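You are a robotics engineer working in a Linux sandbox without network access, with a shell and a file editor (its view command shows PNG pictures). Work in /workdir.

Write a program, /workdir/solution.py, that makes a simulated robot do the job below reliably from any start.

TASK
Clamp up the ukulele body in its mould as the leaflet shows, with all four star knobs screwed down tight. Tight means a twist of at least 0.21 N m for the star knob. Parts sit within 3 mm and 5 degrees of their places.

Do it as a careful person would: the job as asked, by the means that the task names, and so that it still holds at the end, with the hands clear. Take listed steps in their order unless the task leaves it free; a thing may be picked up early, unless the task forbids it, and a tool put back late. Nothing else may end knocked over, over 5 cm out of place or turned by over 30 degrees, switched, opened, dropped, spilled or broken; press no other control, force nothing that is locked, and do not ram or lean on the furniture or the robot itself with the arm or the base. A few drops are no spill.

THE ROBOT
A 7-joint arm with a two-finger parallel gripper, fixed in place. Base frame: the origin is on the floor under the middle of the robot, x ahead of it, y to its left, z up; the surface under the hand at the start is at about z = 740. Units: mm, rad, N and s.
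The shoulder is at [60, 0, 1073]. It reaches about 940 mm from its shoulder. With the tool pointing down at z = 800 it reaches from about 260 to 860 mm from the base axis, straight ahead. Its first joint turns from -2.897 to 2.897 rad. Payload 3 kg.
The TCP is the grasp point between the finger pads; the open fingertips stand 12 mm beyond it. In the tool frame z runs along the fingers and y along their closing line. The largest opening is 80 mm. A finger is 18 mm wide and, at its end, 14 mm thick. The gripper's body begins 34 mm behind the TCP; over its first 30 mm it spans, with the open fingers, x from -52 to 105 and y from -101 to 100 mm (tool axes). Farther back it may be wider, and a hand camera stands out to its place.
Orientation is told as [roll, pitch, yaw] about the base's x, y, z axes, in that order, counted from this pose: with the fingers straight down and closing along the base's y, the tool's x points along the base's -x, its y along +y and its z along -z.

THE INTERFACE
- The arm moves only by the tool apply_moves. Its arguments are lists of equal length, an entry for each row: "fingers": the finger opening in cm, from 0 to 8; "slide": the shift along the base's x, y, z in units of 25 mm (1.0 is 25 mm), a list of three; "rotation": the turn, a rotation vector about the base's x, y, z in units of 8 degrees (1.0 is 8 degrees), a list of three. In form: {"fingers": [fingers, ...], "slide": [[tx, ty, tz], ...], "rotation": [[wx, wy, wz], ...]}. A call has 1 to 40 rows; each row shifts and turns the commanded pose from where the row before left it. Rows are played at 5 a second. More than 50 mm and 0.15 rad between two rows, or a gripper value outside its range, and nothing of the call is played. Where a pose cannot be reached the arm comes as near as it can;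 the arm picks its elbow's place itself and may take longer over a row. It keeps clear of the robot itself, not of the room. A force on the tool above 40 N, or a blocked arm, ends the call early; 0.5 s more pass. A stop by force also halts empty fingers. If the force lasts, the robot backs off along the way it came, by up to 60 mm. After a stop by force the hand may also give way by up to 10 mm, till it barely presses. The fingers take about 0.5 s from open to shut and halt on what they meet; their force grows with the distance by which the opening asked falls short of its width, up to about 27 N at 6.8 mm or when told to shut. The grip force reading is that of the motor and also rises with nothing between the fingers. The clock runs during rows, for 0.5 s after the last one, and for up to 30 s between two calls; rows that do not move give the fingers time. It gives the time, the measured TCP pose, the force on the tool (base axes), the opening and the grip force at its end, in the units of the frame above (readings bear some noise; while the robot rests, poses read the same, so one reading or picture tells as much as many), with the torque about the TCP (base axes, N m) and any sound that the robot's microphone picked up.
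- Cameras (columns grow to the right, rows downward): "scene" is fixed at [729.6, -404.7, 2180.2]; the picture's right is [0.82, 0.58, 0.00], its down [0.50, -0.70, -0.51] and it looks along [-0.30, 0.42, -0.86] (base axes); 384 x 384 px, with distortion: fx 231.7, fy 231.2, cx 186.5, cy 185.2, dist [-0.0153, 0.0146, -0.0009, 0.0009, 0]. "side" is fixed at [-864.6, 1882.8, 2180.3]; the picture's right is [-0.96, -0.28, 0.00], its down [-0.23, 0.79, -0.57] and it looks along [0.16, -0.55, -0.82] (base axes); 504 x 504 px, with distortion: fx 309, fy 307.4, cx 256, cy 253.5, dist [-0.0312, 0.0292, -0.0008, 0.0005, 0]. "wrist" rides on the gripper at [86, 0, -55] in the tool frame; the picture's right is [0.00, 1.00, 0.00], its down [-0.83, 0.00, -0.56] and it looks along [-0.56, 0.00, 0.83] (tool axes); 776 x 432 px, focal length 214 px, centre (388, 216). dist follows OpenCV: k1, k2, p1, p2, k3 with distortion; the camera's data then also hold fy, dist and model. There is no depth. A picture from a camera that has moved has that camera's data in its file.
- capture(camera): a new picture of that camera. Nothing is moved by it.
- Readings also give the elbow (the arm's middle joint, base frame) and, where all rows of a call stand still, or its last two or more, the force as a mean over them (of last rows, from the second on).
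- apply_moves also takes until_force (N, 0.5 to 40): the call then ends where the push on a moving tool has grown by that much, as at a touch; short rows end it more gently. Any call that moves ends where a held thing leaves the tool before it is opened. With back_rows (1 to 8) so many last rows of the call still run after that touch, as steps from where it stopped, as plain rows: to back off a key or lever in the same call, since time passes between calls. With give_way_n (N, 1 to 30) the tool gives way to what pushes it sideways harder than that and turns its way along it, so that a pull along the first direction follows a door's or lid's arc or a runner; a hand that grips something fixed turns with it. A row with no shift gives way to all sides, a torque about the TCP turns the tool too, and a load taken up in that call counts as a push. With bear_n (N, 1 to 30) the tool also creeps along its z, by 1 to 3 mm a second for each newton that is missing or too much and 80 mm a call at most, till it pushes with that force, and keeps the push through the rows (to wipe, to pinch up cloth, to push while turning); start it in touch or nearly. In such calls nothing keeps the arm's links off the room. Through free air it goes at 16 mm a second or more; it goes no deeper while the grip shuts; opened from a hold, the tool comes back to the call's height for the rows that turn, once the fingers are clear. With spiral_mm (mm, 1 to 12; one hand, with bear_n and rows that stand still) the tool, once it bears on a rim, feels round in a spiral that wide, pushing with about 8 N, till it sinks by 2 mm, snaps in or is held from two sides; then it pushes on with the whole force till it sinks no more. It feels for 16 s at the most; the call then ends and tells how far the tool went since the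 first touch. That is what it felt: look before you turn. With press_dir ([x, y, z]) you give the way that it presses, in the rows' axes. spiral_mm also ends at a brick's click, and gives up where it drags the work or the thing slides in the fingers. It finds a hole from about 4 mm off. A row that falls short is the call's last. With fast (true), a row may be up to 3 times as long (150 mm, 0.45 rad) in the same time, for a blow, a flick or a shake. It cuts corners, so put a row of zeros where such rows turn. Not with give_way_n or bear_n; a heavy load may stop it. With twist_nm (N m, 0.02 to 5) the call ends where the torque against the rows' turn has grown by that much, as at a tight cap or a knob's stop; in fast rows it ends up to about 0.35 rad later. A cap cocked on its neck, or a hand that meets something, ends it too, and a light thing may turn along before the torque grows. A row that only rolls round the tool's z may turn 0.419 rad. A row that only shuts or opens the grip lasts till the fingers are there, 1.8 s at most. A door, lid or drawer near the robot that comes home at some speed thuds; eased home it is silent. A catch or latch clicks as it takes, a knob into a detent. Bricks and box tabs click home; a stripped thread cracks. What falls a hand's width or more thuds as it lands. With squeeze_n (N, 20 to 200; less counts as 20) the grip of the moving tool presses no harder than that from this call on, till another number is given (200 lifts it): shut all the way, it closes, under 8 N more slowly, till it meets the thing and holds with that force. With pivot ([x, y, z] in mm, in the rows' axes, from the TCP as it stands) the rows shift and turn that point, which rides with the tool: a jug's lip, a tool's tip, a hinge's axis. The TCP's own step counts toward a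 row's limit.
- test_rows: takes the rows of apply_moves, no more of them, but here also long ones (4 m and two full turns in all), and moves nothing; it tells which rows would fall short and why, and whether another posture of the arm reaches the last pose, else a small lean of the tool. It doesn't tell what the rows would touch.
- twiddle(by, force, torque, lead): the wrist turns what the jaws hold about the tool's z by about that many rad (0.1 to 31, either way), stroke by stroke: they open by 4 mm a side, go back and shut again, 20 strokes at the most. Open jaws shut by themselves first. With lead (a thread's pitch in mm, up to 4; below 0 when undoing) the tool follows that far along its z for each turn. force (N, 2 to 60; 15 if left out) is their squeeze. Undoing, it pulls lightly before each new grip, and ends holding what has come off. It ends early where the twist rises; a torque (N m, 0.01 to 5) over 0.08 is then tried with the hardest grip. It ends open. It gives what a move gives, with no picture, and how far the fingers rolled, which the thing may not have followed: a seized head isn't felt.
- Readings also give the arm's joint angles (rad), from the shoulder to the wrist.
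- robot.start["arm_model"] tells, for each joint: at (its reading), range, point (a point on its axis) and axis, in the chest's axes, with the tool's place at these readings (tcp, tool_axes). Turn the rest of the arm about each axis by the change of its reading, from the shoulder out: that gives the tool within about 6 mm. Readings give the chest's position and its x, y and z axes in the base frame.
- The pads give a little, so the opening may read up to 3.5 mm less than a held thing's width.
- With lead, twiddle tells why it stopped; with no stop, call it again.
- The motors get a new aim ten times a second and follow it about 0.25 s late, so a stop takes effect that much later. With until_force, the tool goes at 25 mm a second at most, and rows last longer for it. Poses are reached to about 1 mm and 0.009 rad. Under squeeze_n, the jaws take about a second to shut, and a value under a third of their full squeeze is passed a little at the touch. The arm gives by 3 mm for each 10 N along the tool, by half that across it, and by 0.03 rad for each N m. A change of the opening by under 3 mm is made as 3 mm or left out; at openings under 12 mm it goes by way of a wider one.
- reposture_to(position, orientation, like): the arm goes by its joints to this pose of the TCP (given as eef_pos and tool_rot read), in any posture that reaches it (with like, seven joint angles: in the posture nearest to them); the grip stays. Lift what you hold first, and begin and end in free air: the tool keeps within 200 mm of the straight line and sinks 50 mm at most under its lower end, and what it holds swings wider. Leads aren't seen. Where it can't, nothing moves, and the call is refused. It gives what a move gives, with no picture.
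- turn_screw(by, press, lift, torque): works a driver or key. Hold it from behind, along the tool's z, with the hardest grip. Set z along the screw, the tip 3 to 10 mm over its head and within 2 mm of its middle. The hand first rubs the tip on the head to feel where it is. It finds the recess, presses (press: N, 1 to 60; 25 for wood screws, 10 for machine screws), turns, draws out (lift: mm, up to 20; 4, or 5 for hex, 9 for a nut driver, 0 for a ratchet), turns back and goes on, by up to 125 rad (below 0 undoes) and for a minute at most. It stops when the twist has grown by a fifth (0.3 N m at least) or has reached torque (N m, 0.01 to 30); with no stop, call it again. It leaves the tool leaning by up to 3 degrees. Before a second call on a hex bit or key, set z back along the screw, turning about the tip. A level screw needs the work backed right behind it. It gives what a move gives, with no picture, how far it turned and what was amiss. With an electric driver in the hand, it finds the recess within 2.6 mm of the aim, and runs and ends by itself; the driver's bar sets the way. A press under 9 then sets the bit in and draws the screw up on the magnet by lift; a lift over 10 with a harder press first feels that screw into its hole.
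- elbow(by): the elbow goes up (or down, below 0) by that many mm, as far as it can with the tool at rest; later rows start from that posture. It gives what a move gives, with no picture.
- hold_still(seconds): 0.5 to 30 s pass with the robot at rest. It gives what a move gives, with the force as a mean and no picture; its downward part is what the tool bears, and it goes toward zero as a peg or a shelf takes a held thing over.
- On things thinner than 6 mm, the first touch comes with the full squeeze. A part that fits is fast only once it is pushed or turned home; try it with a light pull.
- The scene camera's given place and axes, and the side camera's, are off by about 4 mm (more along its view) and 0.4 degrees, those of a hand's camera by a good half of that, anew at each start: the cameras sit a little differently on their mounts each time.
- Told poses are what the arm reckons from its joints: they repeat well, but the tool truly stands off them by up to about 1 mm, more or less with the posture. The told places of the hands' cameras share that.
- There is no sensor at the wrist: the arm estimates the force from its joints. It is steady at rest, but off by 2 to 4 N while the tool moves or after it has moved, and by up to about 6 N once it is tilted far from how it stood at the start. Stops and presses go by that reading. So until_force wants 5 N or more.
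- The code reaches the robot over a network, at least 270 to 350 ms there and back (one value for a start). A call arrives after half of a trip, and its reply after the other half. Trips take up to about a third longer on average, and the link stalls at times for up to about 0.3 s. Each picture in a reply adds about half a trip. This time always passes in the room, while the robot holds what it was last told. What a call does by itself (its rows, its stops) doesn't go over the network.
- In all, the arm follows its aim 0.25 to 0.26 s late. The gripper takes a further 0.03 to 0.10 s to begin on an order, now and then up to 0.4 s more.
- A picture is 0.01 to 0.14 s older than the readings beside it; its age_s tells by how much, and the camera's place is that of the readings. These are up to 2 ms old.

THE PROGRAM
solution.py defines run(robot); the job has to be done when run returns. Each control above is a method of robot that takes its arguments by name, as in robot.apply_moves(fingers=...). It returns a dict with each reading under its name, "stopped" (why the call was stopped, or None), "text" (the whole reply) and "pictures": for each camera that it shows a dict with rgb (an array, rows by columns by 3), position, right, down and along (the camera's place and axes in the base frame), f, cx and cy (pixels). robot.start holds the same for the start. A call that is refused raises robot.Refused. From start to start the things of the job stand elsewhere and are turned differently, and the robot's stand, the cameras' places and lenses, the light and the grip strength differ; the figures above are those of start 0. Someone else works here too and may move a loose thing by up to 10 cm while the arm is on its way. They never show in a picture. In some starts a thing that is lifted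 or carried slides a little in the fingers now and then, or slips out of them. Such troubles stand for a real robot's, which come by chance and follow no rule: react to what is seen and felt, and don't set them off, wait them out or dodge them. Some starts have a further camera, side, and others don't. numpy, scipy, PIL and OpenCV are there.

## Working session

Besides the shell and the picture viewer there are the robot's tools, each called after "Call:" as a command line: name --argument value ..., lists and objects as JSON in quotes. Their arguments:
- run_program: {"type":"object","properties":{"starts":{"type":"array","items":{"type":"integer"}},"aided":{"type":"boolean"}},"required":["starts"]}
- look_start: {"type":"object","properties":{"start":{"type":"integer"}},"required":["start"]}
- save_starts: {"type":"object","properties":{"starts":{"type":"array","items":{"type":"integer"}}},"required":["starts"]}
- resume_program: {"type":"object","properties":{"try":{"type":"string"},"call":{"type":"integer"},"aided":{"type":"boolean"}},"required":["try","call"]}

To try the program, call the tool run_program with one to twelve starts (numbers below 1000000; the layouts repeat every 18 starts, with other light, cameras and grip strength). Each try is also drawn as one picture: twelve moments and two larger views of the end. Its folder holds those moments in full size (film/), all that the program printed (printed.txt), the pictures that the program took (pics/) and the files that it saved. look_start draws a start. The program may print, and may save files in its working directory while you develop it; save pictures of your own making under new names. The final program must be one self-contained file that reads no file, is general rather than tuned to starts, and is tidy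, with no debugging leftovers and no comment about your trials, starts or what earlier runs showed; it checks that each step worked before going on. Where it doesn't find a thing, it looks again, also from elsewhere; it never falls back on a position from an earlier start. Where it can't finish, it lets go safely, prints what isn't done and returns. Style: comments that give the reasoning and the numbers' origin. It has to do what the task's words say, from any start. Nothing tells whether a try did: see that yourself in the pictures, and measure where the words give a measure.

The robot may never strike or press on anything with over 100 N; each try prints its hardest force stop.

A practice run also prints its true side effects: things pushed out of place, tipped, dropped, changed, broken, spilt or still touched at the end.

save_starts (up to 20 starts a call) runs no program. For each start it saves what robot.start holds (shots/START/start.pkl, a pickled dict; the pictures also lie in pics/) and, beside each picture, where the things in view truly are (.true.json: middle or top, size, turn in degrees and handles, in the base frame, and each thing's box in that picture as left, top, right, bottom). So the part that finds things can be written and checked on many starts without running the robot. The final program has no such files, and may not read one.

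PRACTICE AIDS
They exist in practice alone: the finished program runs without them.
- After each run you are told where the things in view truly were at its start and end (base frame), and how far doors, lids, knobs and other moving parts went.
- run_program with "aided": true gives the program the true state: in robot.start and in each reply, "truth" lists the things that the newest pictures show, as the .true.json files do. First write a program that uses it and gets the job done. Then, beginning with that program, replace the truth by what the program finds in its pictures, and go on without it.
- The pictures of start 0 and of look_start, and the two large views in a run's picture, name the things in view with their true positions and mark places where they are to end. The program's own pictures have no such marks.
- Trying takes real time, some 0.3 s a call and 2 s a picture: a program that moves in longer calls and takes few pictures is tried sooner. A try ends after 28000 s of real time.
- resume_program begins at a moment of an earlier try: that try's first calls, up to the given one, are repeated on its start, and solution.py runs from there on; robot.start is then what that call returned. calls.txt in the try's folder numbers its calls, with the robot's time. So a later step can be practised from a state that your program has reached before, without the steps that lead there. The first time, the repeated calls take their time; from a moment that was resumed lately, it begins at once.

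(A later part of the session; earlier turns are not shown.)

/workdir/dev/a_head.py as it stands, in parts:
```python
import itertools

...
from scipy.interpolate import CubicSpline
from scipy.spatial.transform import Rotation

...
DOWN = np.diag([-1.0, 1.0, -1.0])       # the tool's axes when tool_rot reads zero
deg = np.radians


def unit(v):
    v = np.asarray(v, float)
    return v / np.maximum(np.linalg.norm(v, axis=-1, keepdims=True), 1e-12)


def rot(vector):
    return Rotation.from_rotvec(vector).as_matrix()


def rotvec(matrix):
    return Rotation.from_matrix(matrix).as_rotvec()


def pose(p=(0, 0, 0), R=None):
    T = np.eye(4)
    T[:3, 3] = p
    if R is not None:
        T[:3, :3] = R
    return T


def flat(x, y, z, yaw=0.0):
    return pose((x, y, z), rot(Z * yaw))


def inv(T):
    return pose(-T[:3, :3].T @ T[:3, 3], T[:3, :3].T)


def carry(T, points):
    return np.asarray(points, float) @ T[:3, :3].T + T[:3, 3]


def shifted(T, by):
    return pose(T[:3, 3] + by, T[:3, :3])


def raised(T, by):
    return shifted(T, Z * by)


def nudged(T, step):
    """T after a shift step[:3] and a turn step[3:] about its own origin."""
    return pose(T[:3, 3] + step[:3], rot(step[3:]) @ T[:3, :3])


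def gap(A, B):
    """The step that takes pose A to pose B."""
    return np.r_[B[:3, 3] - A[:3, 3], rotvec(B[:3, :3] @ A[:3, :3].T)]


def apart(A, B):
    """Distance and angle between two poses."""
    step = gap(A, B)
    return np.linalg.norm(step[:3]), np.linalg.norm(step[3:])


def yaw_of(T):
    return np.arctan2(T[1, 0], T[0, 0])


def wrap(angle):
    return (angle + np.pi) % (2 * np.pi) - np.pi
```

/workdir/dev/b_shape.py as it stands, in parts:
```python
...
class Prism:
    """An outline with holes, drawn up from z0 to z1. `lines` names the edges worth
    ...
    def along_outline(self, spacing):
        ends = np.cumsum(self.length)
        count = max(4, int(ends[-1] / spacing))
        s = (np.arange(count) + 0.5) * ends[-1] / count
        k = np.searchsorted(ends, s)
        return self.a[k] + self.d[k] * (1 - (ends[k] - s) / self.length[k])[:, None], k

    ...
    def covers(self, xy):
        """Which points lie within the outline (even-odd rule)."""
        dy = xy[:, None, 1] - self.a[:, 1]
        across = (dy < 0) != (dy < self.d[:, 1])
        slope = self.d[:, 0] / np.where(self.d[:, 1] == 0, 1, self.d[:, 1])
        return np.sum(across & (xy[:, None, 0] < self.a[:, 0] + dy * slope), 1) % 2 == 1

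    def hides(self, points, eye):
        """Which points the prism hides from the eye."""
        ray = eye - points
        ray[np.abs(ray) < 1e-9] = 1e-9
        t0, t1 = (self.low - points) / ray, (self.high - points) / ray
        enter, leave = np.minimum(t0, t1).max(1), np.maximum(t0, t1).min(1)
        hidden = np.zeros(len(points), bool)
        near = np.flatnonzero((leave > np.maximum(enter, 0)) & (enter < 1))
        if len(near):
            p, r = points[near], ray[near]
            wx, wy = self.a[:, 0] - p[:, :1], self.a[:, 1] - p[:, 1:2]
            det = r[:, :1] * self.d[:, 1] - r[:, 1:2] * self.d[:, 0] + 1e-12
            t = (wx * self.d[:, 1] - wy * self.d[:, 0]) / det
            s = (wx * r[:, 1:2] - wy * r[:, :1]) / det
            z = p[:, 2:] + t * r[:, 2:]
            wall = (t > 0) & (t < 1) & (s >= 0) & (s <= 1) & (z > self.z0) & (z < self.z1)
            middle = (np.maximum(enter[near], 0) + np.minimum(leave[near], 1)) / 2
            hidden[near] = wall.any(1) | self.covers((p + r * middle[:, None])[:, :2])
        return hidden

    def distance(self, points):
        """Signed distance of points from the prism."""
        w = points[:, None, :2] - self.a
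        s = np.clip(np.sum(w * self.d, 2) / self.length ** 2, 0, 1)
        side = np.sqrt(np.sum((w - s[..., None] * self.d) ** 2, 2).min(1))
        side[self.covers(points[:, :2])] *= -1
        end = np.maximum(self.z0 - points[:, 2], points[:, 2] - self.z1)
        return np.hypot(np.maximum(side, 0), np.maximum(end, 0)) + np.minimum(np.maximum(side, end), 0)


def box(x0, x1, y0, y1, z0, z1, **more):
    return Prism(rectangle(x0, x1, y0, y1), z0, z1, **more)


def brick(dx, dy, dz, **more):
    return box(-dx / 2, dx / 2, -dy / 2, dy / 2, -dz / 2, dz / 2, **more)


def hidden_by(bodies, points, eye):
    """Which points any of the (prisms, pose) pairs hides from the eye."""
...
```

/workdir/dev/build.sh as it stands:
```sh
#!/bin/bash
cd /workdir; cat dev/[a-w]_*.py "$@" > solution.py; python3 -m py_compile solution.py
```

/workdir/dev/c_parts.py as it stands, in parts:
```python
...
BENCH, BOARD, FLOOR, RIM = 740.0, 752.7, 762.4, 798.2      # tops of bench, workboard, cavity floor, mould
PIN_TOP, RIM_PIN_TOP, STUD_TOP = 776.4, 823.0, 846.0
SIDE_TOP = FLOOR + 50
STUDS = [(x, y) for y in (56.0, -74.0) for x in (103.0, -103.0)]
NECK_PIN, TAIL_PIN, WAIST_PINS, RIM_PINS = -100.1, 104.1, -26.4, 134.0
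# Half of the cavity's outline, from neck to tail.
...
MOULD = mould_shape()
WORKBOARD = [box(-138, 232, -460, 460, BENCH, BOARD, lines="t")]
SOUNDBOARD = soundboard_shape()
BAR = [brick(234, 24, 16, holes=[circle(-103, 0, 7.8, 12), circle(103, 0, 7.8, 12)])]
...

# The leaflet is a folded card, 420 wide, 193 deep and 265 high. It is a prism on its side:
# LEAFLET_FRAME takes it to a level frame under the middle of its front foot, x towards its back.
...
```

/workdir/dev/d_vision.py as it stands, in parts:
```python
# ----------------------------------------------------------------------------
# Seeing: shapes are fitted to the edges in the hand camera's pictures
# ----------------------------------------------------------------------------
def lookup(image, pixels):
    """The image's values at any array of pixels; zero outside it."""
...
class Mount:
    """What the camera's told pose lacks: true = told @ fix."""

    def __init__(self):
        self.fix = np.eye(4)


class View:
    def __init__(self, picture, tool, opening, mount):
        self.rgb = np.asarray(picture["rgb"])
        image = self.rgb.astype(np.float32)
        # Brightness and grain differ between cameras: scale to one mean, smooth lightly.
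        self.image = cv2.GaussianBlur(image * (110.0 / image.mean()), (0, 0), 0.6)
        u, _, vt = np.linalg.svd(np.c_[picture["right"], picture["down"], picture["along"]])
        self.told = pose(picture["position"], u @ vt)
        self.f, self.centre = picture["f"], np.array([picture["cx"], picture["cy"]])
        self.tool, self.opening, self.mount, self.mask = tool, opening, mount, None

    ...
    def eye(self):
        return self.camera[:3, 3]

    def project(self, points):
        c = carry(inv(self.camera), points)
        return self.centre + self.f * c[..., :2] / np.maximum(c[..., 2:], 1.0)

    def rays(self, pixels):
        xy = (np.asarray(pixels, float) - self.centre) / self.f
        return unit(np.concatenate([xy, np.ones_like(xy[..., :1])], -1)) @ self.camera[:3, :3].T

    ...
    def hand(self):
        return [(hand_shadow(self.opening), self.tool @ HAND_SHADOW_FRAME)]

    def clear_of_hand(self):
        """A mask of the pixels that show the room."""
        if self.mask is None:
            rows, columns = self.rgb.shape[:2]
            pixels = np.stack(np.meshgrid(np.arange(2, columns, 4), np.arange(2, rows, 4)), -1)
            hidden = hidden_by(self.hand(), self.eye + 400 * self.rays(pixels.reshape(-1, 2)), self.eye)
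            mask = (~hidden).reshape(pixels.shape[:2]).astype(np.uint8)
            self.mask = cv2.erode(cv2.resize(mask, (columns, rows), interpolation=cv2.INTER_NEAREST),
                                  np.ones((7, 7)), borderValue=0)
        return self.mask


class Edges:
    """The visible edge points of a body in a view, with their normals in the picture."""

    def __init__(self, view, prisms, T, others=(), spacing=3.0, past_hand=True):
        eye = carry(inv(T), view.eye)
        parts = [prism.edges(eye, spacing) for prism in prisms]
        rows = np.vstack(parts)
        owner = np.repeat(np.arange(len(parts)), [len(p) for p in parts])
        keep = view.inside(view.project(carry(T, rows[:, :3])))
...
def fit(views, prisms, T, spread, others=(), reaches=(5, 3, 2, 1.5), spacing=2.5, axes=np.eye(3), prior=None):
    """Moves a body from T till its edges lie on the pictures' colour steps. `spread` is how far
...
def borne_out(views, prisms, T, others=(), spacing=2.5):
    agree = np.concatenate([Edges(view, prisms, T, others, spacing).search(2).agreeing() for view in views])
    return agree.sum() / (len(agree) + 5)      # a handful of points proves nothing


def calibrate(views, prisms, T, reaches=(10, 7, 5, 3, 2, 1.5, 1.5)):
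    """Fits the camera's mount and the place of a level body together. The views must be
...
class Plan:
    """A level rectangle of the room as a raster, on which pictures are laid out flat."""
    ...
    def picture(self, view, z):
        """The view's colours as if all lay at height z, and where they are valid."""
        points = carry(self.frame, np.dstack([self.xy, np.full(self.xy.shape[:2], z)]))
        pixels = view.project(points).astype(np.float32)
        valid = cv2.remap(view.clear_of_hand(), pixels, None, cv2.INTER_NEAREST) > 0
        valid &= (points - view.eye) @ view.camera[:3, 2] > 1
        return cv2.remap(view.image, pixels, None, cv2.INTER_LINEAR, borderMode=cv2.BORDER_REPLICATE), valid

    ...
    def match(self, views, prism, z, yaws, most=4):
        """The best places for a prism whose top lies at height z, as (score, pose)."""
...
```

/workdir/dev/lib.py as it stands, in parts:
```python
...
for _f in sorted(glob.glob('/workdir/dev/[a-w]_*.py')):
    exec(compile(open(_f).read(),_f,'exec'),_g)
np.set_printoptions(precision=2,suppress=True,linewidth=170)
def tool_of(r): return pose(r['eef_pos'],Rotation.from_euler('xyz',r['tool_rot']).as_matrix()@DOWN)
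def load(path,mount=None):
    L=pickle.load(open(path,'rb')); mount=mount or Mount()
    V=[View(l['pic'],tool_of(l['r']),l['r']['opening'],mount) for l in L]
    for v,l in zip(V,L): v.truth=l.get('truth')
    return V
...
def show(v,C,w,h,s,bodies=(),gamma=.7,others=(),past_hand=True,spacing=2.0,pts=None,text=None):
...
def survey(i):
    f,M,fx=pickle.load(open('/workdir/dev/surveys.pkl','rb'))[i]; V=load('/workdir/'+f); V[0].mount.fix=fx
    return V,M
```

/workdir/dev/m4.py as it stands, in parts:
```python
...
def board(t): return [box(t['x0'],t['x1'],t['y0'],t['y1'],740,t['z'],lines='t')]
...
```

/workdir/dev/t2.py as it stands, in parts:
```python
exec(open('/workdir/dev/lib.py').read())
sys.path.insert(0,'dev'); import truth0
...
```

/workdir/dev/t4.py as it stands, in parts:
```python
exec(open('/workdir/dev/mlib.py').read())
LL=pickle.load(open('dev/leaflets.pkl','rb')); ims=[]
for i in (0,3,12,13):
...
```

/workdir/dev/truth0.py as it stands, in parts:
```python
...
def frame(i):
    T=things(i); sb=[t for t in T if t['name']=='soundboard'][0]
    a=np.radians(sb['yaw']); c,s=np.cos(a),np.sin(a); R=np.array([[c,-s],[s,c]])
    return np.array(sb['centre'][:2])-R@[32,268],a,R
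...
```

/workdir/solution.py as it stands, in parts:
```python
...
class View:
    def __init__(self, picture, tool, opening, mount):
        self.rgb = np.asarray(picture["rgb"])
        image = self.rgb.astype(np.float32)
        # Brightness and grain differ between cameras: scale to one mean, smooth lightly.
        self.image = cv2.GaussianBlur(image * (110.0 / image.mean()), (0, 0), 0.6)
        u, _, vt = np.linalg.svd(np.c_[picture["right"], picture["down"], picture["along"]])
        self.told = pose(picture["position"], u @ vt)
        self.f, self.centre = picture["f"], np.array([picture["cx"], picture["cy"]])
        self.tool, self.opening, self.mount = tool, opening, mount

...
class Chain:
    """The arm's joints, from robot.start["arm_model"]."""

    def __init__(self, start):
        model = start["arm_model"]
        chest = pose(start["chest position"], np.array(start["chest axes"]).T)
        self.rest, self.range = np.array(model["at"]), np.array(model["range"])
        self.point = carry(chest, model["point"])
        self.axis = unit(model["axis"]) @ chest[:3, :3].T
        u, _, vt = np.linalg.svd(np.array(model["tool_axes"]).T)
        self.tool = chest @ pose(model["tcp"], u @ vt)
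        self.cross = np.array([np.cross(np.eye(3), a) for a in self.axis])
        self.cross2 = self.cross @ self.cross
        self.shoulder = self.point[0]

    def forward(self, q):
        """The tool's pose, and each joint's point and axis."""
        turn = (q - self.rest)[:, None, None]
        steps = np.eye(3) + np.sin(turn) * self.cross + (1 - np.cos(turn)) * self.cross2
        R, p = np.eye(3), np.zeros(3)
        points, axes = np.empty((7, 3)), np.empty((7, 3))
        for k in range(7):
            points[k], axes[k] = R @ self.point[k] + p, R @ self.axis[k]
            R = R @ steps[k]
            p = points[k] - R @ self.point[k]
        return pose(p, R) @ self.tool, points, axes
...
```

View /workdir/v/a.png

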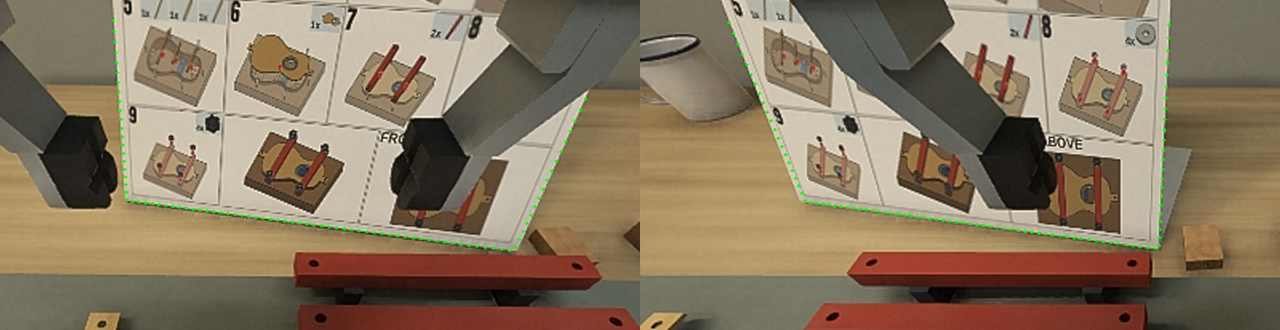

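```bash
cd /workdir; python3 - <<'E'
p='/workdir/dev/c_parts.py'; s=open(p).read()
a=s.index("# The leaflet is a folded card")
s=s[:a]+'''# The leaflet is an A3 card that leans back at 62 degrees on a prop. It is a prism on its side:
# LEAFLET_FRAME takes it to a level frame under the middle of its foot, x towards its back.
LEAFLET = [Prism([[0, 2.5], [1, 2], [140, 264], [139, 264.5]], -210, 210),
           Prism([[2, 2], [190, 0], [140, 262]], -209, 209, lines="")]
LEAFLET_FRAME = pose(R=np.c_[X, Z, -Y])


'''
open(p,'w').write(s)

p='/workdir/dev/d_vision.py'; s=open(p).read()
a=s.index("    def clear_of_hand(self):"); b=s.index("class Edges:")
s=s[:a]+'''    def clear_of(self, bodies):
        """A mask of the pixels that show none of these bodies."""
        rows, columns = self.rgb.shape[:2]
        pixels = np.stack(np.meshgrid(np.arange(2, columns, 4), np.arange(2, rows, 4)), -1)
        hidden = hidden_by(bodies, self.eye + 1000 * self.rays(pixels.reshape(-1, 2)), self.eye)
        mask = (~hidden).reshape(pixels.shape[:2]).astype(np.uint8)
        return cv2.erode(cv2.resize(mask, (columns, rows), interpolation=cv2.INTER_NEAREST),
                         np.ones((7, 7)), borderValue=0)

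    @functools.cached_property
    def clear_of_hand(self):
        return self.clear_of(self.hand())


'''+s[b:]
s=s.replace("self.tool, self.opening, self.mount, self.mask = tool, opening, mount, None","self.tool, self.opening, self.mount = tool, opening, mount")
s=s.replace("view.clear_of_hand()","view.clear_of_hand")
open(p,'w').write(s)
p='/workdir/dev/a_head.py'; s=open(p).read()
s=s.replace("import itertools","import functools\nimport itertools")
open(p,'w').write(s)
E
cat > dev/f_find.py <<'E'
def find_leaflet(views, mould, others):
    """Tries places behind the workboard for the one where the card's front is paler (bluer) just
    within its border than just outside it. Returns the fitted pose, or None."""
    up = unit([139, 0, 262])
    flank = np.linspace(10, 200, 8)[:, None] * up
    border = np.vstack([np.linspace(-200, 200, 16)[:, None] * Y, flank + 210 * Y, flank - 210 * Y]) + 2.5 * Z
    inwards = np.repeat([up, -Y, Y], [16, 8, 8], 0)
    spots = np.array([(x, y, BENCH) for x in range(190, 440, 6) for y in range(-220, 260, 8)])
    masks = [view.clear_of(view.hand() + others) for view in views]
    best, found = 0.25, None
    for yaw in deg(np.arange(-30, 31, 2)):
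        total, count = 0, 0
        for view, mask in zip(views, masks):
            inner, outer = (view.project(carry(mould, spots[:, None] + (border + by * inwards) @ rot(Z * yaw).T))
                            for by in (5, -7))
            seen = lookup(mask, inner) * lookup(mask, outer)
            step = lookup(view.image[..., 2], inner) - lookup(view.image[..., 2], outer)
            total, count = total + np.sum(np.tanh(step / 60) * seen, 1), count + seen.sum(1)
        score = total / (count + 15)
        if score.max() > best:
            best, found = score.max(), mould @ flat(*spots[score.argmax()], yaw) @ LEAFLET_FRAME
    if found is not None:
        return fit(views, LEAFLET, found, [10, 10, 0.3, 0, 0, 0.05], others, spacing=8)[0]


E
cat > dev/t3.py <<'E'
exec(open('/workdir/dev/lib.py').read().replace("open(_f).read()","open(_f).read().replace('    if found is not None:','    print(round(best,2),end=\" \")\\n    if found is not None:')"))
import time
out={}
for i in range(18):
    V,M=survey(i); t=time.time()
    bars=[(BAR,M@flat(x,0,786.7,np.pi/2)) for x in (157,209)]
    L=find_leaflet([V[5],V[6]],M,bars); F=inv(M)@L@inv(LEAFLET_FRAME); out[i]=L
    a=yaw_of(F); print(i,np.degrees(a).round(1),carry(F,[93,0,0])[:2].round(),[round(F[0,3]-(y-F[1,3])*np.tan(a)) for y in(-110,0,110)],f'{time.time()-t:.1f}s')
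pickle.dump(out,open('dev/leaflets.pkl','wb'))
E
python3 dev/t3.py
```

```text
0.67 0 -10.3 [407.  74.] [279, 299, 319] 1.0s
0.65 1 1.1 [383.  17.] [292, 290, 288] 0.9s
0.6 2 -1.5 [367.  -2.] [271, 274, 277] 1.0s
0.64 3 4.1 [398.  79.] [318, 310, 302] 1.1s
0.64 4 -2.1 [382.  47.] [283, 287, 291] 1.1s
0.63 5 10.3 [398.  51.] [332, 312, 292] 1.1s
0.64 6 4.1 [386.  50.] [304, 296, 288] 1.0s
0.53 7 -0.0 [346. -16.] [253, 253, 253] 1.0s
0.56 8 -1.1 [350. 102.] [253, 255, 257] 1.1s
0.61 9 -1.2 [375.  54.] [278, 281, 283] 1.0s
0.69 10 -6.7 [403.  34.] [293, 306, 319] 0.9s
0.59 11 -3.4 [373.  -2.] [273, 280, 286] 0.9s
0.66 12 1.1 [403.   3.] [312, 310, 308] 1.0s
0.65 13 2.3 [397.  10.] [309, 304, 300] 1.0s
0.6 14 -2.0 [357.  51.] [258, 262, 266] 1.0s
0.64 15 -7.2 [387.  60.] [272, 286, 300] 1.1s
0.67 16 5.2 [396.  -2.] [312, 302, 292] 1.1s
0.64 17 -4.7 [405.  27.] [300, 309, 318] 1.1s
```

```bash
cd /workdir; python3 - <<'E'
p='/workdir/dev/b_shape.py'; s=open(p).read()
a=s.index("    def distance(self, points):"); b=s.index("def box(")
s=s[:a]+'''    def skin(self):
        """Points all over the prism, closer together than a fingertip is wide."""
        xy = np.vstack([self.along_outline(4.0)[0], self.a[self.sharp]])
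        heights = np.linspace(self.z0, self.z1, int((self.z1 - self.z0) / 10) + 2)
        grid = np.mgrid[self.low[0]:self.high[0]:7, self.low[1]:self.high[1]:7].reshape(2, -1).T
        layers = [(xy, z) for z in heights] + [(grid[self.covers(grid)], z) for z in (self.z0, self.z1)]
        return np.vstack([np.c_[xy, np.full(len(xy), z)] for xy, z in layers])


'''+s[b:]
s+='''class Thing:
    """A shape and the pose at which it was last seen or left (None where that isn't known)."""

    def __init__(self, name, shape, T=None):
        self.name, self.shape, self.T = name, shape, T
        self.skin = np.vstack([prism.skin() for prism in shape])
        self.low, self.high = self.skin.min(0), self.skin.max(0)

    def bottom(self, T):
        return carry(T, self.skin)[:, 2].min()


'''
s=s.replace("    return hidden\n\n\nclass Thing","    return hidden\n\n\nclass Thing")
open(p,'w').write(s)
E
tail -20 dev/b_shape.py
cat > dev/e_arm.py <<'E'
# ----------------------------------------------------------------------------
# The arm: what it reaches, what it would touch, and how it is moved
# ----------------------------------------------------------------------------
class Trouble(Exception):
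    """A step didn't go as meant."""


class Chain:
    """The arm's joints, from robot.start["arm_model"]."""

    def __init__(self, start):
        model = start["arm_model"]
        chest = pose(start["chest position"], np.array(start["chest axes"]).T)
        self.rest, self.range = np.array(model["at"]), np.array(model["range"])
        self.point = carry(chest, model["point"])
        self.axis = unit(model["axis"]) @ chest[:3, :3].T
        self.tool = chest @ pose(model["tcp"], squared(np.array(model["tool_axes"]).T))
        self.cross = np.array([np.cross(np.eye(3), a) for a in self.axis])
        self.shoulder = self.point[0]

    def forward(self, q):
        """The tool's pose, and each joint's point and axis."""
        turn = (q - self.rest)[:, None, None]
        steps = np.eye(3) + np.sin(turn) * self.cross + (1 - np.cos(turn)) * (self.cross @ self.cross)
        R, p = np.eye(3), np.zeros(3)
        points, axes = np.empty((7, 3)), np.empty((7, 3))
        for k in range(7):
            points[k], axes[k] = R @ self.point[k] + p, R @ self.axis[k]
            R = R @ steps[k]
            p = points[k] - R @ self.point[k]
        return pose(p, R) @ self.tool, points, axes

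    def solve(self, T, q):
        """Joint angles near q that reach T, or None. The robot's own choice keeps the third joint
        near zero (elbow up), so that joint is drawn to zero here as well."""
        for _ in range(40):
            tool, points, axes = self.forward(q)
            error = gap(tool, T) * np.repeat([1, 200], 3)      # a rad counts as 200 mm
            if np.linalg.norm(error) < 0.5:
                return q
            J = np.vstack([np.cross(axes, tool[:3, 3] - points).T, 200 * axes.T])
            inverse = J.T @ np.linalg.inv(J @ J.T + 50 * np.eye(6))
            step = inverse @ error - 0.3 * q[2] * (np.eye(7) - inverse @ J)[2]
            q = q + step / max(1, np.abs(step).max() / 0.4)

    def allows(self, q):
        return q is not None and np.all((q > self.range[:, 0] + 0.04) & (q < self.range[:, 1] - 0.04))

    def posture(self, T):
        """The elbow-up posture for T, or None."""
        q = np.array([np.arctan2(T[1, 3], T[0, 3] - self.shoulder[0]), 0.4, 0, 1.8, 0, 0.94, 0])
        q[6] = rotvec(self.forward(q)[0][:3, :3].T @ T[:3, :3])[2]
        q = self.solve(T, q)
        if q is not None:
            q[6] = self.range[6].mean() + wrap(q[6] - self.range[6].mean())
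        return q if self.allows(q) else None

    def balls(self, q):
        """Wrist and forearm as balls (x, y, z, radius); the forearm bulges along the wrist's axis."""
        _, points, axes = self.forward(q)
        back = unit(points[3] - points[5])
        return np.array([np.r_[points[5] + along * back + aside * axes[5], radius] for along, aside, radius in
                         ((0, 0, 60), (0, 65, 55), (0, -65, 55), (80, 50, 55), (80, -50, 55), (170, 0, 75), (270, 0, 70))])


def hand_boxes(opening):
    """The hand as rounded boxes (x0, x1, y0, y1, z0, z1, radius) in the tool's frame."""
    half = opening / 2
    finger = [(9, 14, -6, 12), (10, 22, -17, -6), (10.5, 28, -34, -17)]      # half width, thickness, z0, z1
    return np.array([(-x, x, half, half + y, z0, z1, 0) for x, y, z0, z1 in finger]
                    + [(-x, x, -half - y, -half, z0, z1, 0) for x, y, z0, z1 in finger]
                    + [(-19, 19, -96, 96, -58, -39, 5), (-26, 26, -97, 97, -100, -62, 7),      # body
                       (-52, 0, -20, 20, -85, -45, 0), (21, 89, 0, 0, -63, -63, 17),           # its lug, the camera
                       (-30, 30, -40, 40, -130, -130, 35), (0, 0, 0, 0, -215, -150, 52)])      # flange, last joint


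class Space:
    """What stands around, for telling how near the robot comes to it."""
    ROOMY = 20.0      # larger clearances aren't told apart

    def __init__(self, mould, things):
        self.to_mould = inv(mould)
        self.cloud = np.vstack([np.zeros((0, 3))] + [carry(t.T, t.skin) for t in things]).astype(np.float32)

    def ground(self, points):
        """The height of bench and workboard. The bench beyond the work isn't surveyed, so it is
        taken to be piled with things: low ones at the two ends, tall ones along the wall."""
        x, y, z = carry(self.to_mould, points).T
        level = np.where((x > BOARD_X[0]) & (x < BOARD_X[1]) & (np.abs(y) < BOARD_Y), BOARD, BENCH)
        piles = np.max([70 * (y < -550), 20 * (y > 610), 80 * (x > 440), 220 * (x > 540)], 0)
        return level + piles + points[:, 2] - z

    def boxes_clear(self, T, boxes):
        low, high, radius = boxes[:, 0:6:2], boxes[:, 1:6:2], boxes[:, 6]
        corners = carry(T, np.where(CORNERS[:, None], low, high).reshape(-1, 3))
        clear = np.min(corners[:, 2] - self.ground(corners) - np.tile(radius, 8))
        local = (self.cloud - T[:3, 3].astype(np.float32)) @ T[:3, :3].astype(np.float32)
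        reach = radius[:, None] + self.ROOMY
        for axis, (a, b) in enumerate(zip((low - reach).min(0), (high + reach).max(0))):
            local = local[(local[:, axis] > a) & (local[:, axis] < b)]
        out = np.maximum(np.maximum(low - local[:, None], local[:, None] - high), 0)
        return min(clear, np.min(np.sqrt(np.einsum("ijk,ijk->ij", out, out)) - radius, initial=self.ROOMY))

    def balls_clear(self, balls):
        under = balls[:, 2] - balls[:, 3]
        high = self.cloud[self.cloud[:, 2] > under.min() - self.ROOMY]
        away = cdist(high, balls[:, :3]) - balls[:, 3]
        return min(np.min(under - self.ground(balls[:, :3])), np.min(away, initial=self.ROOMY))

    def hand_clear(self, tool, opening):
        return self.boxes_clear(tool, hand_boxes(opening))

    def thing_clear(self, thing, T):
        return self.boxes_clear(T, np.r_[np.c_[thing.low, thing.high].ravel(), 0][None])


def between(A, B, pace=35.0, spin=0.0):
    """Poses from A (left out) to B, a row apart. The turn about the vertical is made apart from
    the rest, so that a `spin` of a whole turn can send it the other way round."""
    turn = B[:3, :3] @ A[:3, :3].T
    yaw = np.arctan2(turn[1, 0] - turn[0, 1], turn[0, 0] + turn[1, 1])
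    lean, way = rotvec(rot(-Z * yaw) @ turn), B[:3, 3] - A[:3, 3]
    yaw -= spin * np.sign(yaw)
    rows = int(max(np.linalg.norm(way), 250 * (abs(yaw) + np.linalg.norm(lean))) / pace) + 1
    return [pose(A[:3, 3] + t * way, rot(Z * yaw * t) @ rot(lean * t) @ A[:3, :3])
            for t in np.arange(1, rows + 1) / rows]


class Arm:
    def __init__(self, robot):
        self.robot, self.chain, self.mount = robot, Chain(robot.start), Mount()
        self.note(robot.start)
        self.aim, self.fingers = self.tool, 80.0      # what the robot was last told
        self.first_view = View(robot.start["pictures"]["wrist"], self.opening, self.mount)
        self.mount.told = inv(self.tool) @ self.first_view.told

    def note(self, reply):
        self.tool = pose(reply["eef_pos"], Rotation.from_euler("xyz", reply["tool_rot"]).as_matrix() @ DOWN)
        self.joints, self.force = np.array(reply["joint angles"]), np.array(reply["force"])
        self.opening, self.reply = reply["opening"], reply

    def look(self):
        view = View(self.robot.capture(camera="wrist")["pictures"]["wrist"], self.opening, self.mount)
        self.tool = view.tool      # the camera's pose is told with more digits than the tool's
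        return view

    def play(self, poses, **options):
        """Goes through the poses, a row each. Returns why the robot stopped short, if it did."""
        for first in range(0, len(poses), 40):
            rows = poses[first:first + 40]
            steps = np.array([gap(A, B) for A, B in zip([self.aim] + rows, rows)])
            self.note(self.robot.apply_moves(fingers=[self.fingers / 10] * len(rows), slide=(steps[:, :3] / 25).tolist(),
                                             rotation=(steps[:, 3:] / deg(8)).tolist(), **options))
            self.aim = rows[-1]
            if self.reply["stopped"]:
                self.aim = self.tool
                return self.reply["stopped"]

    def glide(self, poses):
        """Moves through free air."""
        stopped = self.play(poses)
        off, turned = apart(self.aim, self.tool)
        # A landing has a lasting error and a chance one of like size: learn half of their sum.
        self.aim = self.tool if off > 1.5 else nudged(self.aim, gap(self.aim, self.tool) / 2)
        if stopped or off > 6 or turned > 0.05:
            raise Trouble(stopped or "the arm didn't get where it was sent")

    def line(self, goal, pace=20.0):
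        self.glide(between(self.aim, goal, pace))

    def set_fingers(self, opening):
        self.fingers = opening
        self.play([self.aim])

    def clearances(self, poses, q, space, opening, load=None):
        """The clearance at each pose, ending with a negative one at the first that can't be reached."""
        for T in poses:
            q = self.chain.solve(T, q)
            if not self.chain.allows(q):
                yield -100.0
                return
            yield min(space.hand_clear(T, opening), space.balls_clear(self.chain.balls(q)),
                      space.thing_clear(load, T @ load.held) if load else space.ROOMY)

    def route(self, goal, space, load=None):
        """Rows to the goal: straight up, across and straight down, as low as is clear by 12 mm."""
        start, opening = self.aim, max(self.opening, self.fingers)
        end = self.chain.posture(goal)
        if end is None:
            return None
        at_start, at_goal = (next(self.clearances([T], q, space, opening, load))
                             for T, q in ((start, self.joints), (goal, end)))
        top = max(start[2, 3], goal[2, 3])
        for rise, inwards, spin in itertools.product((0, 25, 55, 90, 140, 210), (0, 130), (0, 2 * np.pi)):
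            A, B = (raised(T, top + rise - T[2, 3]) for T in (start, goal))
            up, across, down = between(start, A), between(A, B, spin=spin), between(B, goal)
            if inwards:      # bow the way in towards the robot, around the leaflet
                bow = inwards * np.sin(np.linspace(0, np.pi, 13))[1:]
                across = [T for a, b in zip([A] + across, across) for T in between(a, b, 17)]
                bow = inwards * np.sin(np.pi * np.arange(1, len(across) + 1) / len(across))
                across = [shifted(T, -by * unit(T[:3, 3] * [1, 1, 0])) for T, by in zip(across, bow)]
                across = [T for a, b in zip([A] + across, across) for T in between(a, b)]
            needed = [min(12, at_start - 1)] * len(up) + [12] * (len(across) - 1) + [min(12, at_goal - 1)] * (len(down) + 1)
            rows = up + across + down
            if all(c >= n for c, n in zip(self.clearances(rows, self.joints, space, opening, load), needed)):
                return rows

    def travel(self, goal, space, load=None):
        rows = self.route(goal, space, load)
        if rows is None:
            raise Trouble("no clear way for the arm")
        self.glide(rows)


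E
python3 - <<'E'
p='/workdir/dev/e_arm.py'; s=open(p).read()
s=s.replace("                bow = inwards * np.sin(np.linspace(0, np.pi, 13))[1:]\n                across = [T for a, b in zip([A] + across, across) for T in between(a, b, 17)]\n","")
open(p,'w').write(s)
p='/workdir/dev/a_head.py'; s=open(p).read()
s=s.replace("from scipy.spatial.transform","from scipy.spatial.distance import cdist\nfrom scipy.spatial.transform")
s=s.replace("deg = np.radians\n","CORNERS = np.array(list(itertools.product((False, True), repeat=3)))\ndeg = np.radians\n")
s=s.replace("def pose(p=",'''def squared(axes):
    """The rotation nearest to three rounded axes."""
    u, _, vt = np.linalg.svd(axes)
    return u @ vt


def pose(p=''')
open(p,'w').write(s)
p='/workdir/dev/d_vision.py'; s=open(p).read()
s=s.replace('''    """What the camera's told pose lacks: true = told @ fix."""

    def __init__(self):
        self.fix = np.eye(4)
''','''    """Where the camera is told to sit on the tool, and what that lacks: true = told @ fix."""

    def __init__(self):
        self.told, self.fix = np.eye(4), np.eye(4)
''')
s=s.replace("def __init__(self, picture, tool, opening, mount):","def __init__(self, picture, opening, mount):")
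s=s.replace('''        u, _, vt = np.linalg.svd(np.c_[picture["right"], picture["down"], picture["along"]])
        self.told = pose(picture["position"], u @ vt)
''','''        self.told = pose(picture["position"], squared(np.c_[picture["right"], picture["down"], picture["along"]]))
''')
s=s.replace('''        self.tool, self.opening, self.mount = tool, opening, mount
''','''        self.opening, self.mount = opening, mount

    @property
    def tool(self):
        return self.told @ inv(self.mount.told)
''')
open(p,'w').write(s)
p='/workdir/dev/c_parts.py'; s=open(p).read()
s=s.replace("SIDE_TOP = FLOOR + 50\n","SIDE_TOP = FLOOR + 50\nBOARD_X, BOARD_Y = (-138.0, 232.0), 460.0\n")
s=s.replace('WORKBOARD = [box(-138, 232, -460, 460, BENCH, BOARD, lines="t")]','WORKBOARD = [box(*BOARD_X, -BOARD_Y, BOARD_Y, BENCH, BOARD, lines="t")]')
open(p,'w').write(s)
p='/workdir/dev/lib.py'; s=open(p).read()
s=s.replace("V=[View(l['pic'],tool_of(l['r']),l['r']['opening'],mount) for l in L]","V=[View(l['pic'],l['r']['opening'],mount) for l in L]; mount.told=inv(tool_of(L[0]['r']))@V[0].told")
open(p,'w').write(s)
E
cat > dev/t5.py <<'E'
exec(open('/workdir/dev/lib.py').read())
import time
ch=Chain(pickle.load(open('shots/0/start.pkl','rb')))
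L=pickle.load(open('runs/010_start6/scan.pkl','rb'))
for l in L[1::3]:
    t=time.time(); q=ch.posture(tool_of(l['r'])); print(q,np.array(l['r']['joint angles']),round(time.time()-t,4))
for tilt in (0,10,20,30,40,45,50,55):
    for r in range(980,700,-2):
        T=pose((r,0,757),rot(Y*-deg(tilt))@DOWN); q=ch.posture(T)
        if q is not None: b=ch.balls(q); print(tilt,r-60,q,(b[:,2]-b[:,3]).round()); break
E
python3 dev/t5.py
```

```text
    for prisms, T in bodies:
        back = inv(T)
        local, local_eye = carry(back, points), carry(back, eye)
        for prism in prisms:
            hidden |= prism.hides(local, local_eye)
    return hidden


class Thing:
    """A shape and the pose at which it was last seen or left (None where that isn't known)."""

    def __init__(self, name, shape, T=None):
        self.name, self.shape, self.T = name, shape, T
        self.skin = np.vstack([prism.skin() for prism in shape])
        self.low, self.high = self.skin.min(0), self.skin.max(0)

    def bottom(self, T):
        return carry(T, self.skin)[:, 2].min()


[0.8  0.24 0.   1.76 0.01 1.44 0.01] [ 1.    0.24 -0.22  1.76  0.06  1.45 -0.02] 0.0026
[0.77 0.37 0.06 1.95 0.26 1.02 0.8 ] [ 1.09  0.38 -0.29  1.94  0.4   1.06  0.7 ] 0.001
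[ 0.41  0.63 -0.02  1.45 -0.11  1.34 -0.34] [ 0.67  0.66 -0.36  1.45  0.09  1.34 -0.46] 0.0008
[ 0.51  0.73 -0.    1.5  -0.01  0.91  0.04] [ 0.77  0.76 -0.33  1.49  0.27  0.93 -0.11] 0.0007
[ 1.4   0.94 -0.02  0.96 -0.09  1.42 -0.57] [ 1.37  0.94  0.04  0.96 -0.14  1.42 -0.55] 0.0013
0 798 [ 0.    1.4  -0.    0.6  -0.    1.15  0.  ] [904. 909. 909. 926. 926. 925. 951.]
10 830 [ 0.    1.44 -0.    0.56 -0.    0.96  0.  ] [886. 891. 891. 908. 908. 908. 934.]
20 856 [ 0.    1.48 -0.    0.56 -0.    0.75  0.  ] [861. 866. 866. 887. 887. 889. 920.]
30 876 [ 0.    1.54 -0.    0.53 -0.    0.55  0.  ] [832. 837. 837. 860. 860. 865. 897.]
40 886 [ 0.    1.55 -0.    0.6  -0.    0.3   0.  ] [799. 804. 804. 832. 832. 844. 884.]
45 890 [ 0.    1.63 -0.    0.49 -0.    0.23  0.  ] [781. 786. 786. 813. 813. 823. 861.]
50 890 [ 0.    1.67 -0.    0.47  0.    0.13  0.  ] [763. 768. 768. 796. 796. 807. 847.]
55 886 [ 0.    1.63 -0.    0.59  0.   -0.04  0.  ] [744. 749. 749. 783. 783. 801. 848.]
```

```bash
cd /workdir; python3 - <<'E'
p='/workdir/dev/e_arm.py'; s=open(p).read()
s=s.replace('''    def allows(self, q):
        return q is not None and np.all((q > self.range[:, 0] + 0.04) & (q < self.range[:, 1] - 0.04))
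''','''    def allows(self, q, spare=0.03):
        return q is not None and np.all((q > self.range[:, 0] + spare) & (q < self.range[:, 1] - spare))
''')
s=s.replace('''        """The elbow-up posture for T, or None."""''','''        """The elbow-up posture for T, or None. It leaves the joints some play for a straying elbow."""''')
s=s.replace("return q if self.allows(q) else None","return q if self.allows(q, 0.2) else None")
open(p,'w').write(s)
E
cat > dev/g_cell.py <<'E'
# ----------------------------------------------------------------------------
# The workplace: where things are, and looking at them
# ----------------------------------------------------------------------------
class Workplace:
    def __init__(self, robot):
        self.arm = Arm(robot)
        self.mould = Thing("mould", MOULD)
        self.board = Thing("workboard", WORKBOARD + STANDS)
        self.leaflet = Thing("leaflet", LEAFLET)
        self.parts = []
        self.load = None      # the part in the hand

    def things(self, without=()):
        return [t for t in [self.mould, self.board, self.leaflet] + self.parts
                if t.T is not None and t is not self.load and t not in without]

    def space(self, *without):
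        return Space(self.mould.T, self.things(without))

    def screens(self, view, thing):
        """The bodies that may hide a thing in a view."""
        bodies = [(t.shape, t.T) for t in self.things([thing, self.board])]
        if self.load not in (None, thing):
            bodies.append((self.load.shape, view.tool @ self.load.held))
        return bodies

    def travel(self, goal):
        self.arm.travel(goal, self.space(), self.load)

    def look_at(self, spot, distance, turn=0.0, pitch=0.3):
        """A picture of a spot, with the camera facing `turn` away from the arm's own direction or
        as near to that as the arm can. At a pitch of 0.6 the camera looks straight down."""
        outwards = np.arctan2(spot[1], spot[0] - self.arm.chain.shoulder[0])
        space = self.space()
        for further, less, aside in itertools.product((1, 1.4, 2), (0, 0.3, 0.6), (0, -0.5, 0.5, -1)):
            R = rot(Z * (outwards + turn + aside * np.copysign(1, turn))) @ rot(Y * (pitch - less)) @ DOWN
            camera = pose(R=R) @ self.arm.mount.told
            goal = pose(spot - camera[:3, 3] - further * distance * camera[:3, 2], R)
            rows = space.hand_clear(goal, 80) > 12 and self.arm.route(goal, space, self.load)
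            if rows:
                self.arm.glide(rows)
                return self.arm.look()
        raise Trouble("no place to look from")

    def spot_mould(self):
        """Finds the mould roughly: in the first picture, else from high up on an arc over the bench."""
        view, plan = self.arm.first_view, Plan(np.eye(4), -200, 1000, -900, 900, 4.0)
        for bearing in (0, 0.7, -0.7, 1.4, -1.4, None):
            guesses = plan.match([view], MOULD[0], RIM, deg(np.arange(0, 360, 3)))
            T, share = max((fit([view], MOULD, T, [20, 20, 5, 0, 0, 0.1], reaches=(8, 5, 3, 2), spacing=5)
                            for _, T in guesses), key=lambda found: found[1])
            if share > 0.75:
                return T
            if bearing is not None:
                self.arm.line(raised(self.arm.aim, max(0, 1130 - self.arm.aim[2, 3])))
                self.arm.line(flat(0, 0, 1130, bearing) @ pose((470, 0, 0), rot(Y * 0.25) @ DOWN), 35)
                view = self.arm.look()
        raise Trouble("the mould isn't to be seen")

    def survey(self):
        """Finds the mould and the leaflet, and calibrates the camera on the mould."""
        self.mould.T = self.board.T = self.spot_mould()
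        # Till the leaflet is seen, it is taken to stand right behind the workboard.
        self.leaflet.T = self.mould.T @ flat(BOARD_X[1], 0, BENCH) @ LEAFLET_FRAME
        views = []
        for x, y, z, yaw, pitch in ((70, 0, 1010, 0, 0), (20, 0, 930, 0, 0.45), (0, 0, 930, 1.57, 0), (0, 0, 930, 2.8, 0),
                                    (0, 0, 930, -1.4, 0), (0, 0, 930, 0, -0.15)):
            goal = self.mould.T @ pose((x, y, z), rot(Z * yaw) @ rot(Y * pitch) @ DOWN)
            if self.arm.chain.posture(goal) is not None:
                self.travel(goal)
                views.append(self.arm.look())
        self.mould.T = self.board.T = M = calibrate(views, MOULD, self.mould.T)
        if borne_out(views, MOULD, M) < 0.75:
            raise Trouble("the mould doesn't look as it should")
        bars = [(BAR, M @ place) for place in BAR_HOMES]
        found = find_leaflet([views[0], views[-1]], M, bars)
        self.leaflet.T = self.leaflet.T if found is None else found
        return views


E
python3 - <<'E'
p='/workdir/dev/c_parts.py'; s=open(p).read()
s=s.replace("# The leaflet is an A3","""BAR_HOMES = [flat(x, 0, 786.7, np.pi / 2) for x in (157, 209)]
STANDS = [box(x - 17, x + 17, y - 8, y + 8, BOARD, 778.7, lines="") for x in (157, 209) for y in (-70, 70)]

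# The leaflet is an A3""")
open(p,'w').write(s)
E
cat > dev/x3.py <<'E'
import pickle
LOG=[]
def logged(arm):
    cap=arm.robot.capture
    def look():
        r=cap(camera='wrist'); v=View(r['pictures']['wrist'],arm.opening,arm.mount); arm.tool=v.tool
        LOG.append(dict(pic=r['pictures']['wrist'],opening=arm.opening,truth=r.get('truth'))); return v
    arm.look=look
def run(robot):
    w=Workplace(robot); logged(w.arm)
    w.survey(); M=w.mould.T
    print(M[:3,3].round(2),np.degrees(yaw_of(M)).round(2),w.arm.mount.fix[:3,3].round(2),np.degrees(rotvec(w.arm.mount.fix[:3,:3])).round(2))
    w.parts=[Thing('s',[box(-120,120,-400,-170,BOARD,803)],M),Thing('b',[box(140,225,-120,120,BOARD,795)],M),Thing('b',[box(-120,290,-440,520,BOARD,772)],M)]
    w.look_at(carry(M,[220,-280,760]),250); w.look_at(carry(M,[-60,450,760]),220); w.look_at(carry(M,[150,450,760]),220)
    seen={(t['name'],tuple(t['centre'])):t for l in LOG for t in l['truth'] or [] if t['name'] in('neck block','tail block','waist spreader','star knob')}
    tilts=set()
    for (n,c),t in seen.items(): w.parts.append(Thing(n,[brick(50,50,50)],pose(c)))
    for (n,c),t in seen.items():
        if (n,t['tilt']) in tilts: continue
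        tilts.add((n,t['tilt']))
        for turn,pitch in ((0,.55),(1.4,0.1),(-1.4,0.1),(2.7,-.2)):
            try: w.look_at(np.array(c,float),130,turn,pitch); LOG[-1]['of']=t
            except Trouble as e: print(n,turn,e)
    pickle.dump(dict(log=LOG,M=M,mount=(w.arm.mount.told,w.arm.mount.fix)),open('close.pkl','wb'))
E
dev/build.sh dev/x3.py
```

```text
(no output)
```

Call:
run_program --starts '[12,8,1]' --aided true

```text
start 12: the program ran to its end; ended at 146 s after 48 calls; force stops 0; side effects: none; picture: runs/012_start12/film.png
truly, at the start (base frame, mm): bent side middle [427.0, -372.0, 778.0], turned -180.0 degrees; bent side middle [427.0, -257.0, 778.0], turned -180.0 degrees; neck block middle [590.0, -294.0, 778.0], turned -102.0 degrees; tail block middle [680.0, -428.0, 765.0], turned -90.0 degrees; waist spreader middle [658.0, -340.0, 765.0], turned 27.0 degrees; medium brace middle [575.0, -458.0, 766.0], turned -90.0 degrees; short brace middle [575.0, -375.0, 766.0], turned 0.0 degrees; long brace middle [395.0, -458.0, 766.0], turned -90.0 degrees; soundboard middle [460.0, 238.0, 768.0], turned 0.0 degrees; clamp bar middle [585.0, -30.0, 787.0], turned 0.0 degrees; clamp bar middle [637.0, -30.0, 787.0], turned 0.0 degrees; thick washer middle [440.0, 352.0, 764.0], turned -90.0 degrees; thick washer middle [510.0, 352.0, 764.0], turned -90.0 degrees; thick washer middle [580.0, 352.0, 764.0], turned -90.0 degrees; star knob middle [459.0, 392.0, 762.0], turned -88.0 degrees; star knob middle [348.0, 411.0, 762.0], turned -100.0 degrees
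truly, at the end (base frame, mm): bent side middle [427.0, -372.0, 778.0], turned -180.0 degrees; bent side middle [427.0, -257.0, 778.0], turned -180.0 degrees; neck block middle [590.0, -294.0, 778.0], turned -102.0 degrees; tail block middle [680.0, -428.0, 765.0], turned -90.0 degrees; waist spreader middle [658.0, -340.0, 765.0], turned 27.0 degrees; medium brace middle [575.0, -458.0, 766.0], turned -90.0 degrees; short brace middle [575.0, -375.0, 766.0], turned 0.0 degrees; long brace middle [395.0, -458.0, 766.0], turned -90.0 degrees; soundboard middle [460.0, 238.0, 768.0], turned 0.0 degrees; clamp bar middle [585.0, -30.0, 787.0], turned 0.0 degrees; clamp bar middle [637.0, -30.0, 787.0], turned 0.0 degrees; thick washer middle [370.0, 352.0, 764.0], turned -90.0 degrees; thick washer middle [440.0, 352.0, 764.0], turned -90.0 degrees; thick washer middle [510.0, 352.0, 764.0], turned -90.0 degrees; thick washer middle [580.0, 352.0, 764.0], turned -90.0 degrees; star knob middle [459.0, 392.0, 762.0], turned -88.0 degrees
[429.45 -28.92   1.28] 0.14 [ 0.83 -2.66 -1.68] [-0.32 -0.25  0.18]

start 8: the program ran to its end; ended at 176 s after 56 calls; force stops 0; side effects: none; picture: runs/012_start8/film.png
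truly, at the start (base frame, mm): bent side middle [427.0, -272.0, 778.0], turned -180.0 degrees; bent side middle [427.0, -157.0, 778.0], turned -180.0 degrees; neck block middle [620.0, -155.0, 778.0], turned -72.0 degrees; tail block middle [655.0, -90.0, 778.0], turned -61.0 degrees; waist spreader middle [693.0, -350.0, 760.0], turned 120.0 degrees; medium brace middle [575.0, -358.0, 766.0], turned -90.0 degrees; short brace middle [575.0, -275.0, 766.0], turned 0.0 degrees; long brace middle [395.0, -358.0, 766.0], turned -90.0 degrees; soundboard middle [460.0, 338.0, 768.0], turned 0.0 degrees; clamp bar middle [585.0, 70.0, 787.0], turned 0.0 degrees; clamp bar middle [637.0, 70.0, 787.0], turned 0.0 degrees; thick washer middle [440.0, 452.0, 764.0], turned -90.0 degrees; thick washer middle [510.0, 452.0, 764.0], turned -90.0 degrees; thick washer middle [580.0, 452.0, 764.0], turned -90.0 degrees; star knob middle [376.0, 578.0, 749.0], turned -120.0 degrees; star knob middle [651.0, 471.0, 762.0], turned 105.0 degrees
truly, at the end (base frame, mm): bent side middle [427.0, -272.0, 778.0], turned -180.0 degrees; bent side middle [427.0, -157.0, 778.0], turned -180.0 degrees; neck block middle [620.0, -155.0, 778.0], turned -72.0 degrees; tail block middle [655.0, -90.0, 778.0], turned -61.0 degrees; waist spreader middle [693.0, -350.0, 760.0], turned 120.0 degrees; medium brace middle [575.0, -358.0, 766.0], turned -90.0 degrees; short brace middle [575.0, -275.0, 766.0], turned 0.0 degrees; long brace middle [395.0, -358.0, 766.0], turned -90.0 degrees; soundboard middle [460.0, 338.0, 768.0], turned 0.0 degrees; clamp bar middle [585.0, 70.0, 787.0], turned 0.0 degrees; clamp bar middle [637.0, 70.0, 787.0], turned 0.0 degrees; thick washer middle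 [370.0, 452.0, 764.0], turned -90.0 degrees; thick washer middle [440.0, 452.0, 764.0], turned -90.0 degrees; thick washer middle [510.0, 452.0, 764.0], turned -90.0 degrees; thick washer middle [580.0, 452.0, 764.0], turned -90.0 degrees; star knob middle [376.0, 578.0, 749.0], turned -120.0 degrees
[429.73  70.63   1.22] -0.08 [ 2.16  1.82 -6.09] [-0.01  0.06  0.08]

start 1: the program ran to its end; ended at 180 s after 64 calls; force stops 0; side effects: none; picture: runs/012_start1/film.png
truly, at the start (base frame, mm): bent side middle [565.0, 109.0, 778.0], turned -135.0 degrees; bent side middle [484.0, 190.0, 778.0], turned -135.0 degrees; neck block middle [612.0, 376.0, 778.0], turned -139.0 degrees; tail block middle [745.0, 305.0, 747.0], turned -64.0 degrees; waist spreader middle [652.0, 283.0, 765.0], turned 32.0 degrees; medium brace middle [730.0, 153.0, 766.0], turned -45.0 degrees; short brace middle [672.0, 212.0, 766.0], turned 45.0 degrees; long brace middle [603.0, 26.0, 766.0], turned -45.0 degrees; soundboard middle [157.0, 564.0, 768.0], turned 45.0 degrees; clamp bar middle [435.0, 463.0, 787.0], turned 45.0 degrees; clamp bar middle [472.0, 500.0, 787.0], turned 45.0 degrees; thick washer middle [161.0, 730.0, 764.0], turned -45.0 degrees; star knob middle [-79.0, 631.0, 753.0], turned 56.0 degrees; star knob middle [162.0, 822.0, 762.0], turned 58.0 degrees; star knob middle [28.0, 724.0, 752.0], turned 129.0 degrees; star knob middle [114.0, 779.0, 762.0], turned -17.0 degrees
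truly, at the end (base frame, mm): bent side middle [565.0, 109.0, 778.0], turned -135.0 degrees; bent side middle [484.0, 190.0, 778.0], turned -135.0 degrees; neck block middle [612.0, 376.0, 778.0], turned -139.0 degrees; tail block middle [745.0, 305.0, 747.0], turned -64.0 degrees; waist spreader middle [652.0, 283.0, 765.0], turned 32.0 degrees; medium brace middle [730.0, 153.0, 766.0], turned -45.0 degrees; short brace middle [672.0, 212.0, 766.0], turned 45.0 degrees; long brace middle [603.0, 26.0, 766.0], turned -45.0 degrees; soundboard middle [157.0, 564.0, 768.0], turned 45.0 degrees; clamp bar middle [435.0, 463.0, 787.0], turned 45.0 degrees; clamp bar middle [472.0, 500.0, 787.0], turned 45.0 degrees; thick washer middle [13.0, 581.0, 764.0], turned -45.0 degrees; thick washer middle [62.0, 631.0, 764.0], turned -45.0 degrees; thick washer middle [112.0, 680.0, 764.0], turned -45.0 degrees; thick washer middle [161.0, 730.0, 764.0], turned -45.0 degrees; star knob middle [-79.0, 631.0, 753.0], turned 56.0 degrees
[322.81 351.41   0.97] 44.98 [1.06 1.55 2.13] [-0.27 -0.01  0.13]
star knob 2.7 no place to look from
```

```bash
cd /workdir; cat >> dev/lib.py <<'E'
def close(path):
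    D=pickle.load(open(path,'rb')); m=Mount(); m.told,m.fix=D['mount']
    V=[View(l['pic'],l['opening'],m) for l in D['log']]
    for v,l in zip(V,D['log']): v.of=l.get('of'); v.truth=l.get('truth'); v.note=l.get('note')
    return V,D['M']
E
cat > dev/t6.py <<'E'
exec(open('/workdir/dev/lib.py').read())
ims=[]
for i,sel in ((12,lambda t:True),(8,lambda t:t['tilt']==180),(1,lambda t:t['tilt']==90 and 'knob' in t['name'])):
    V,M=close(f'runs/012_start{i}/close.pkl')
    vs=[v for v in V if v.of and sel(v.of)]
    for v in vs:
        n=v.of['name']; ims.append(show(v,v.of['centre'],200,190,3 if 'knob' in n else 1.9 if 'block' in n else 1.15,gamma=.5 if 'knob' in n else .8))
cv2.imwrite('v/a.png',grid(ims,8))
E
python3 dev/t6.py
```

```text
(no output)
```

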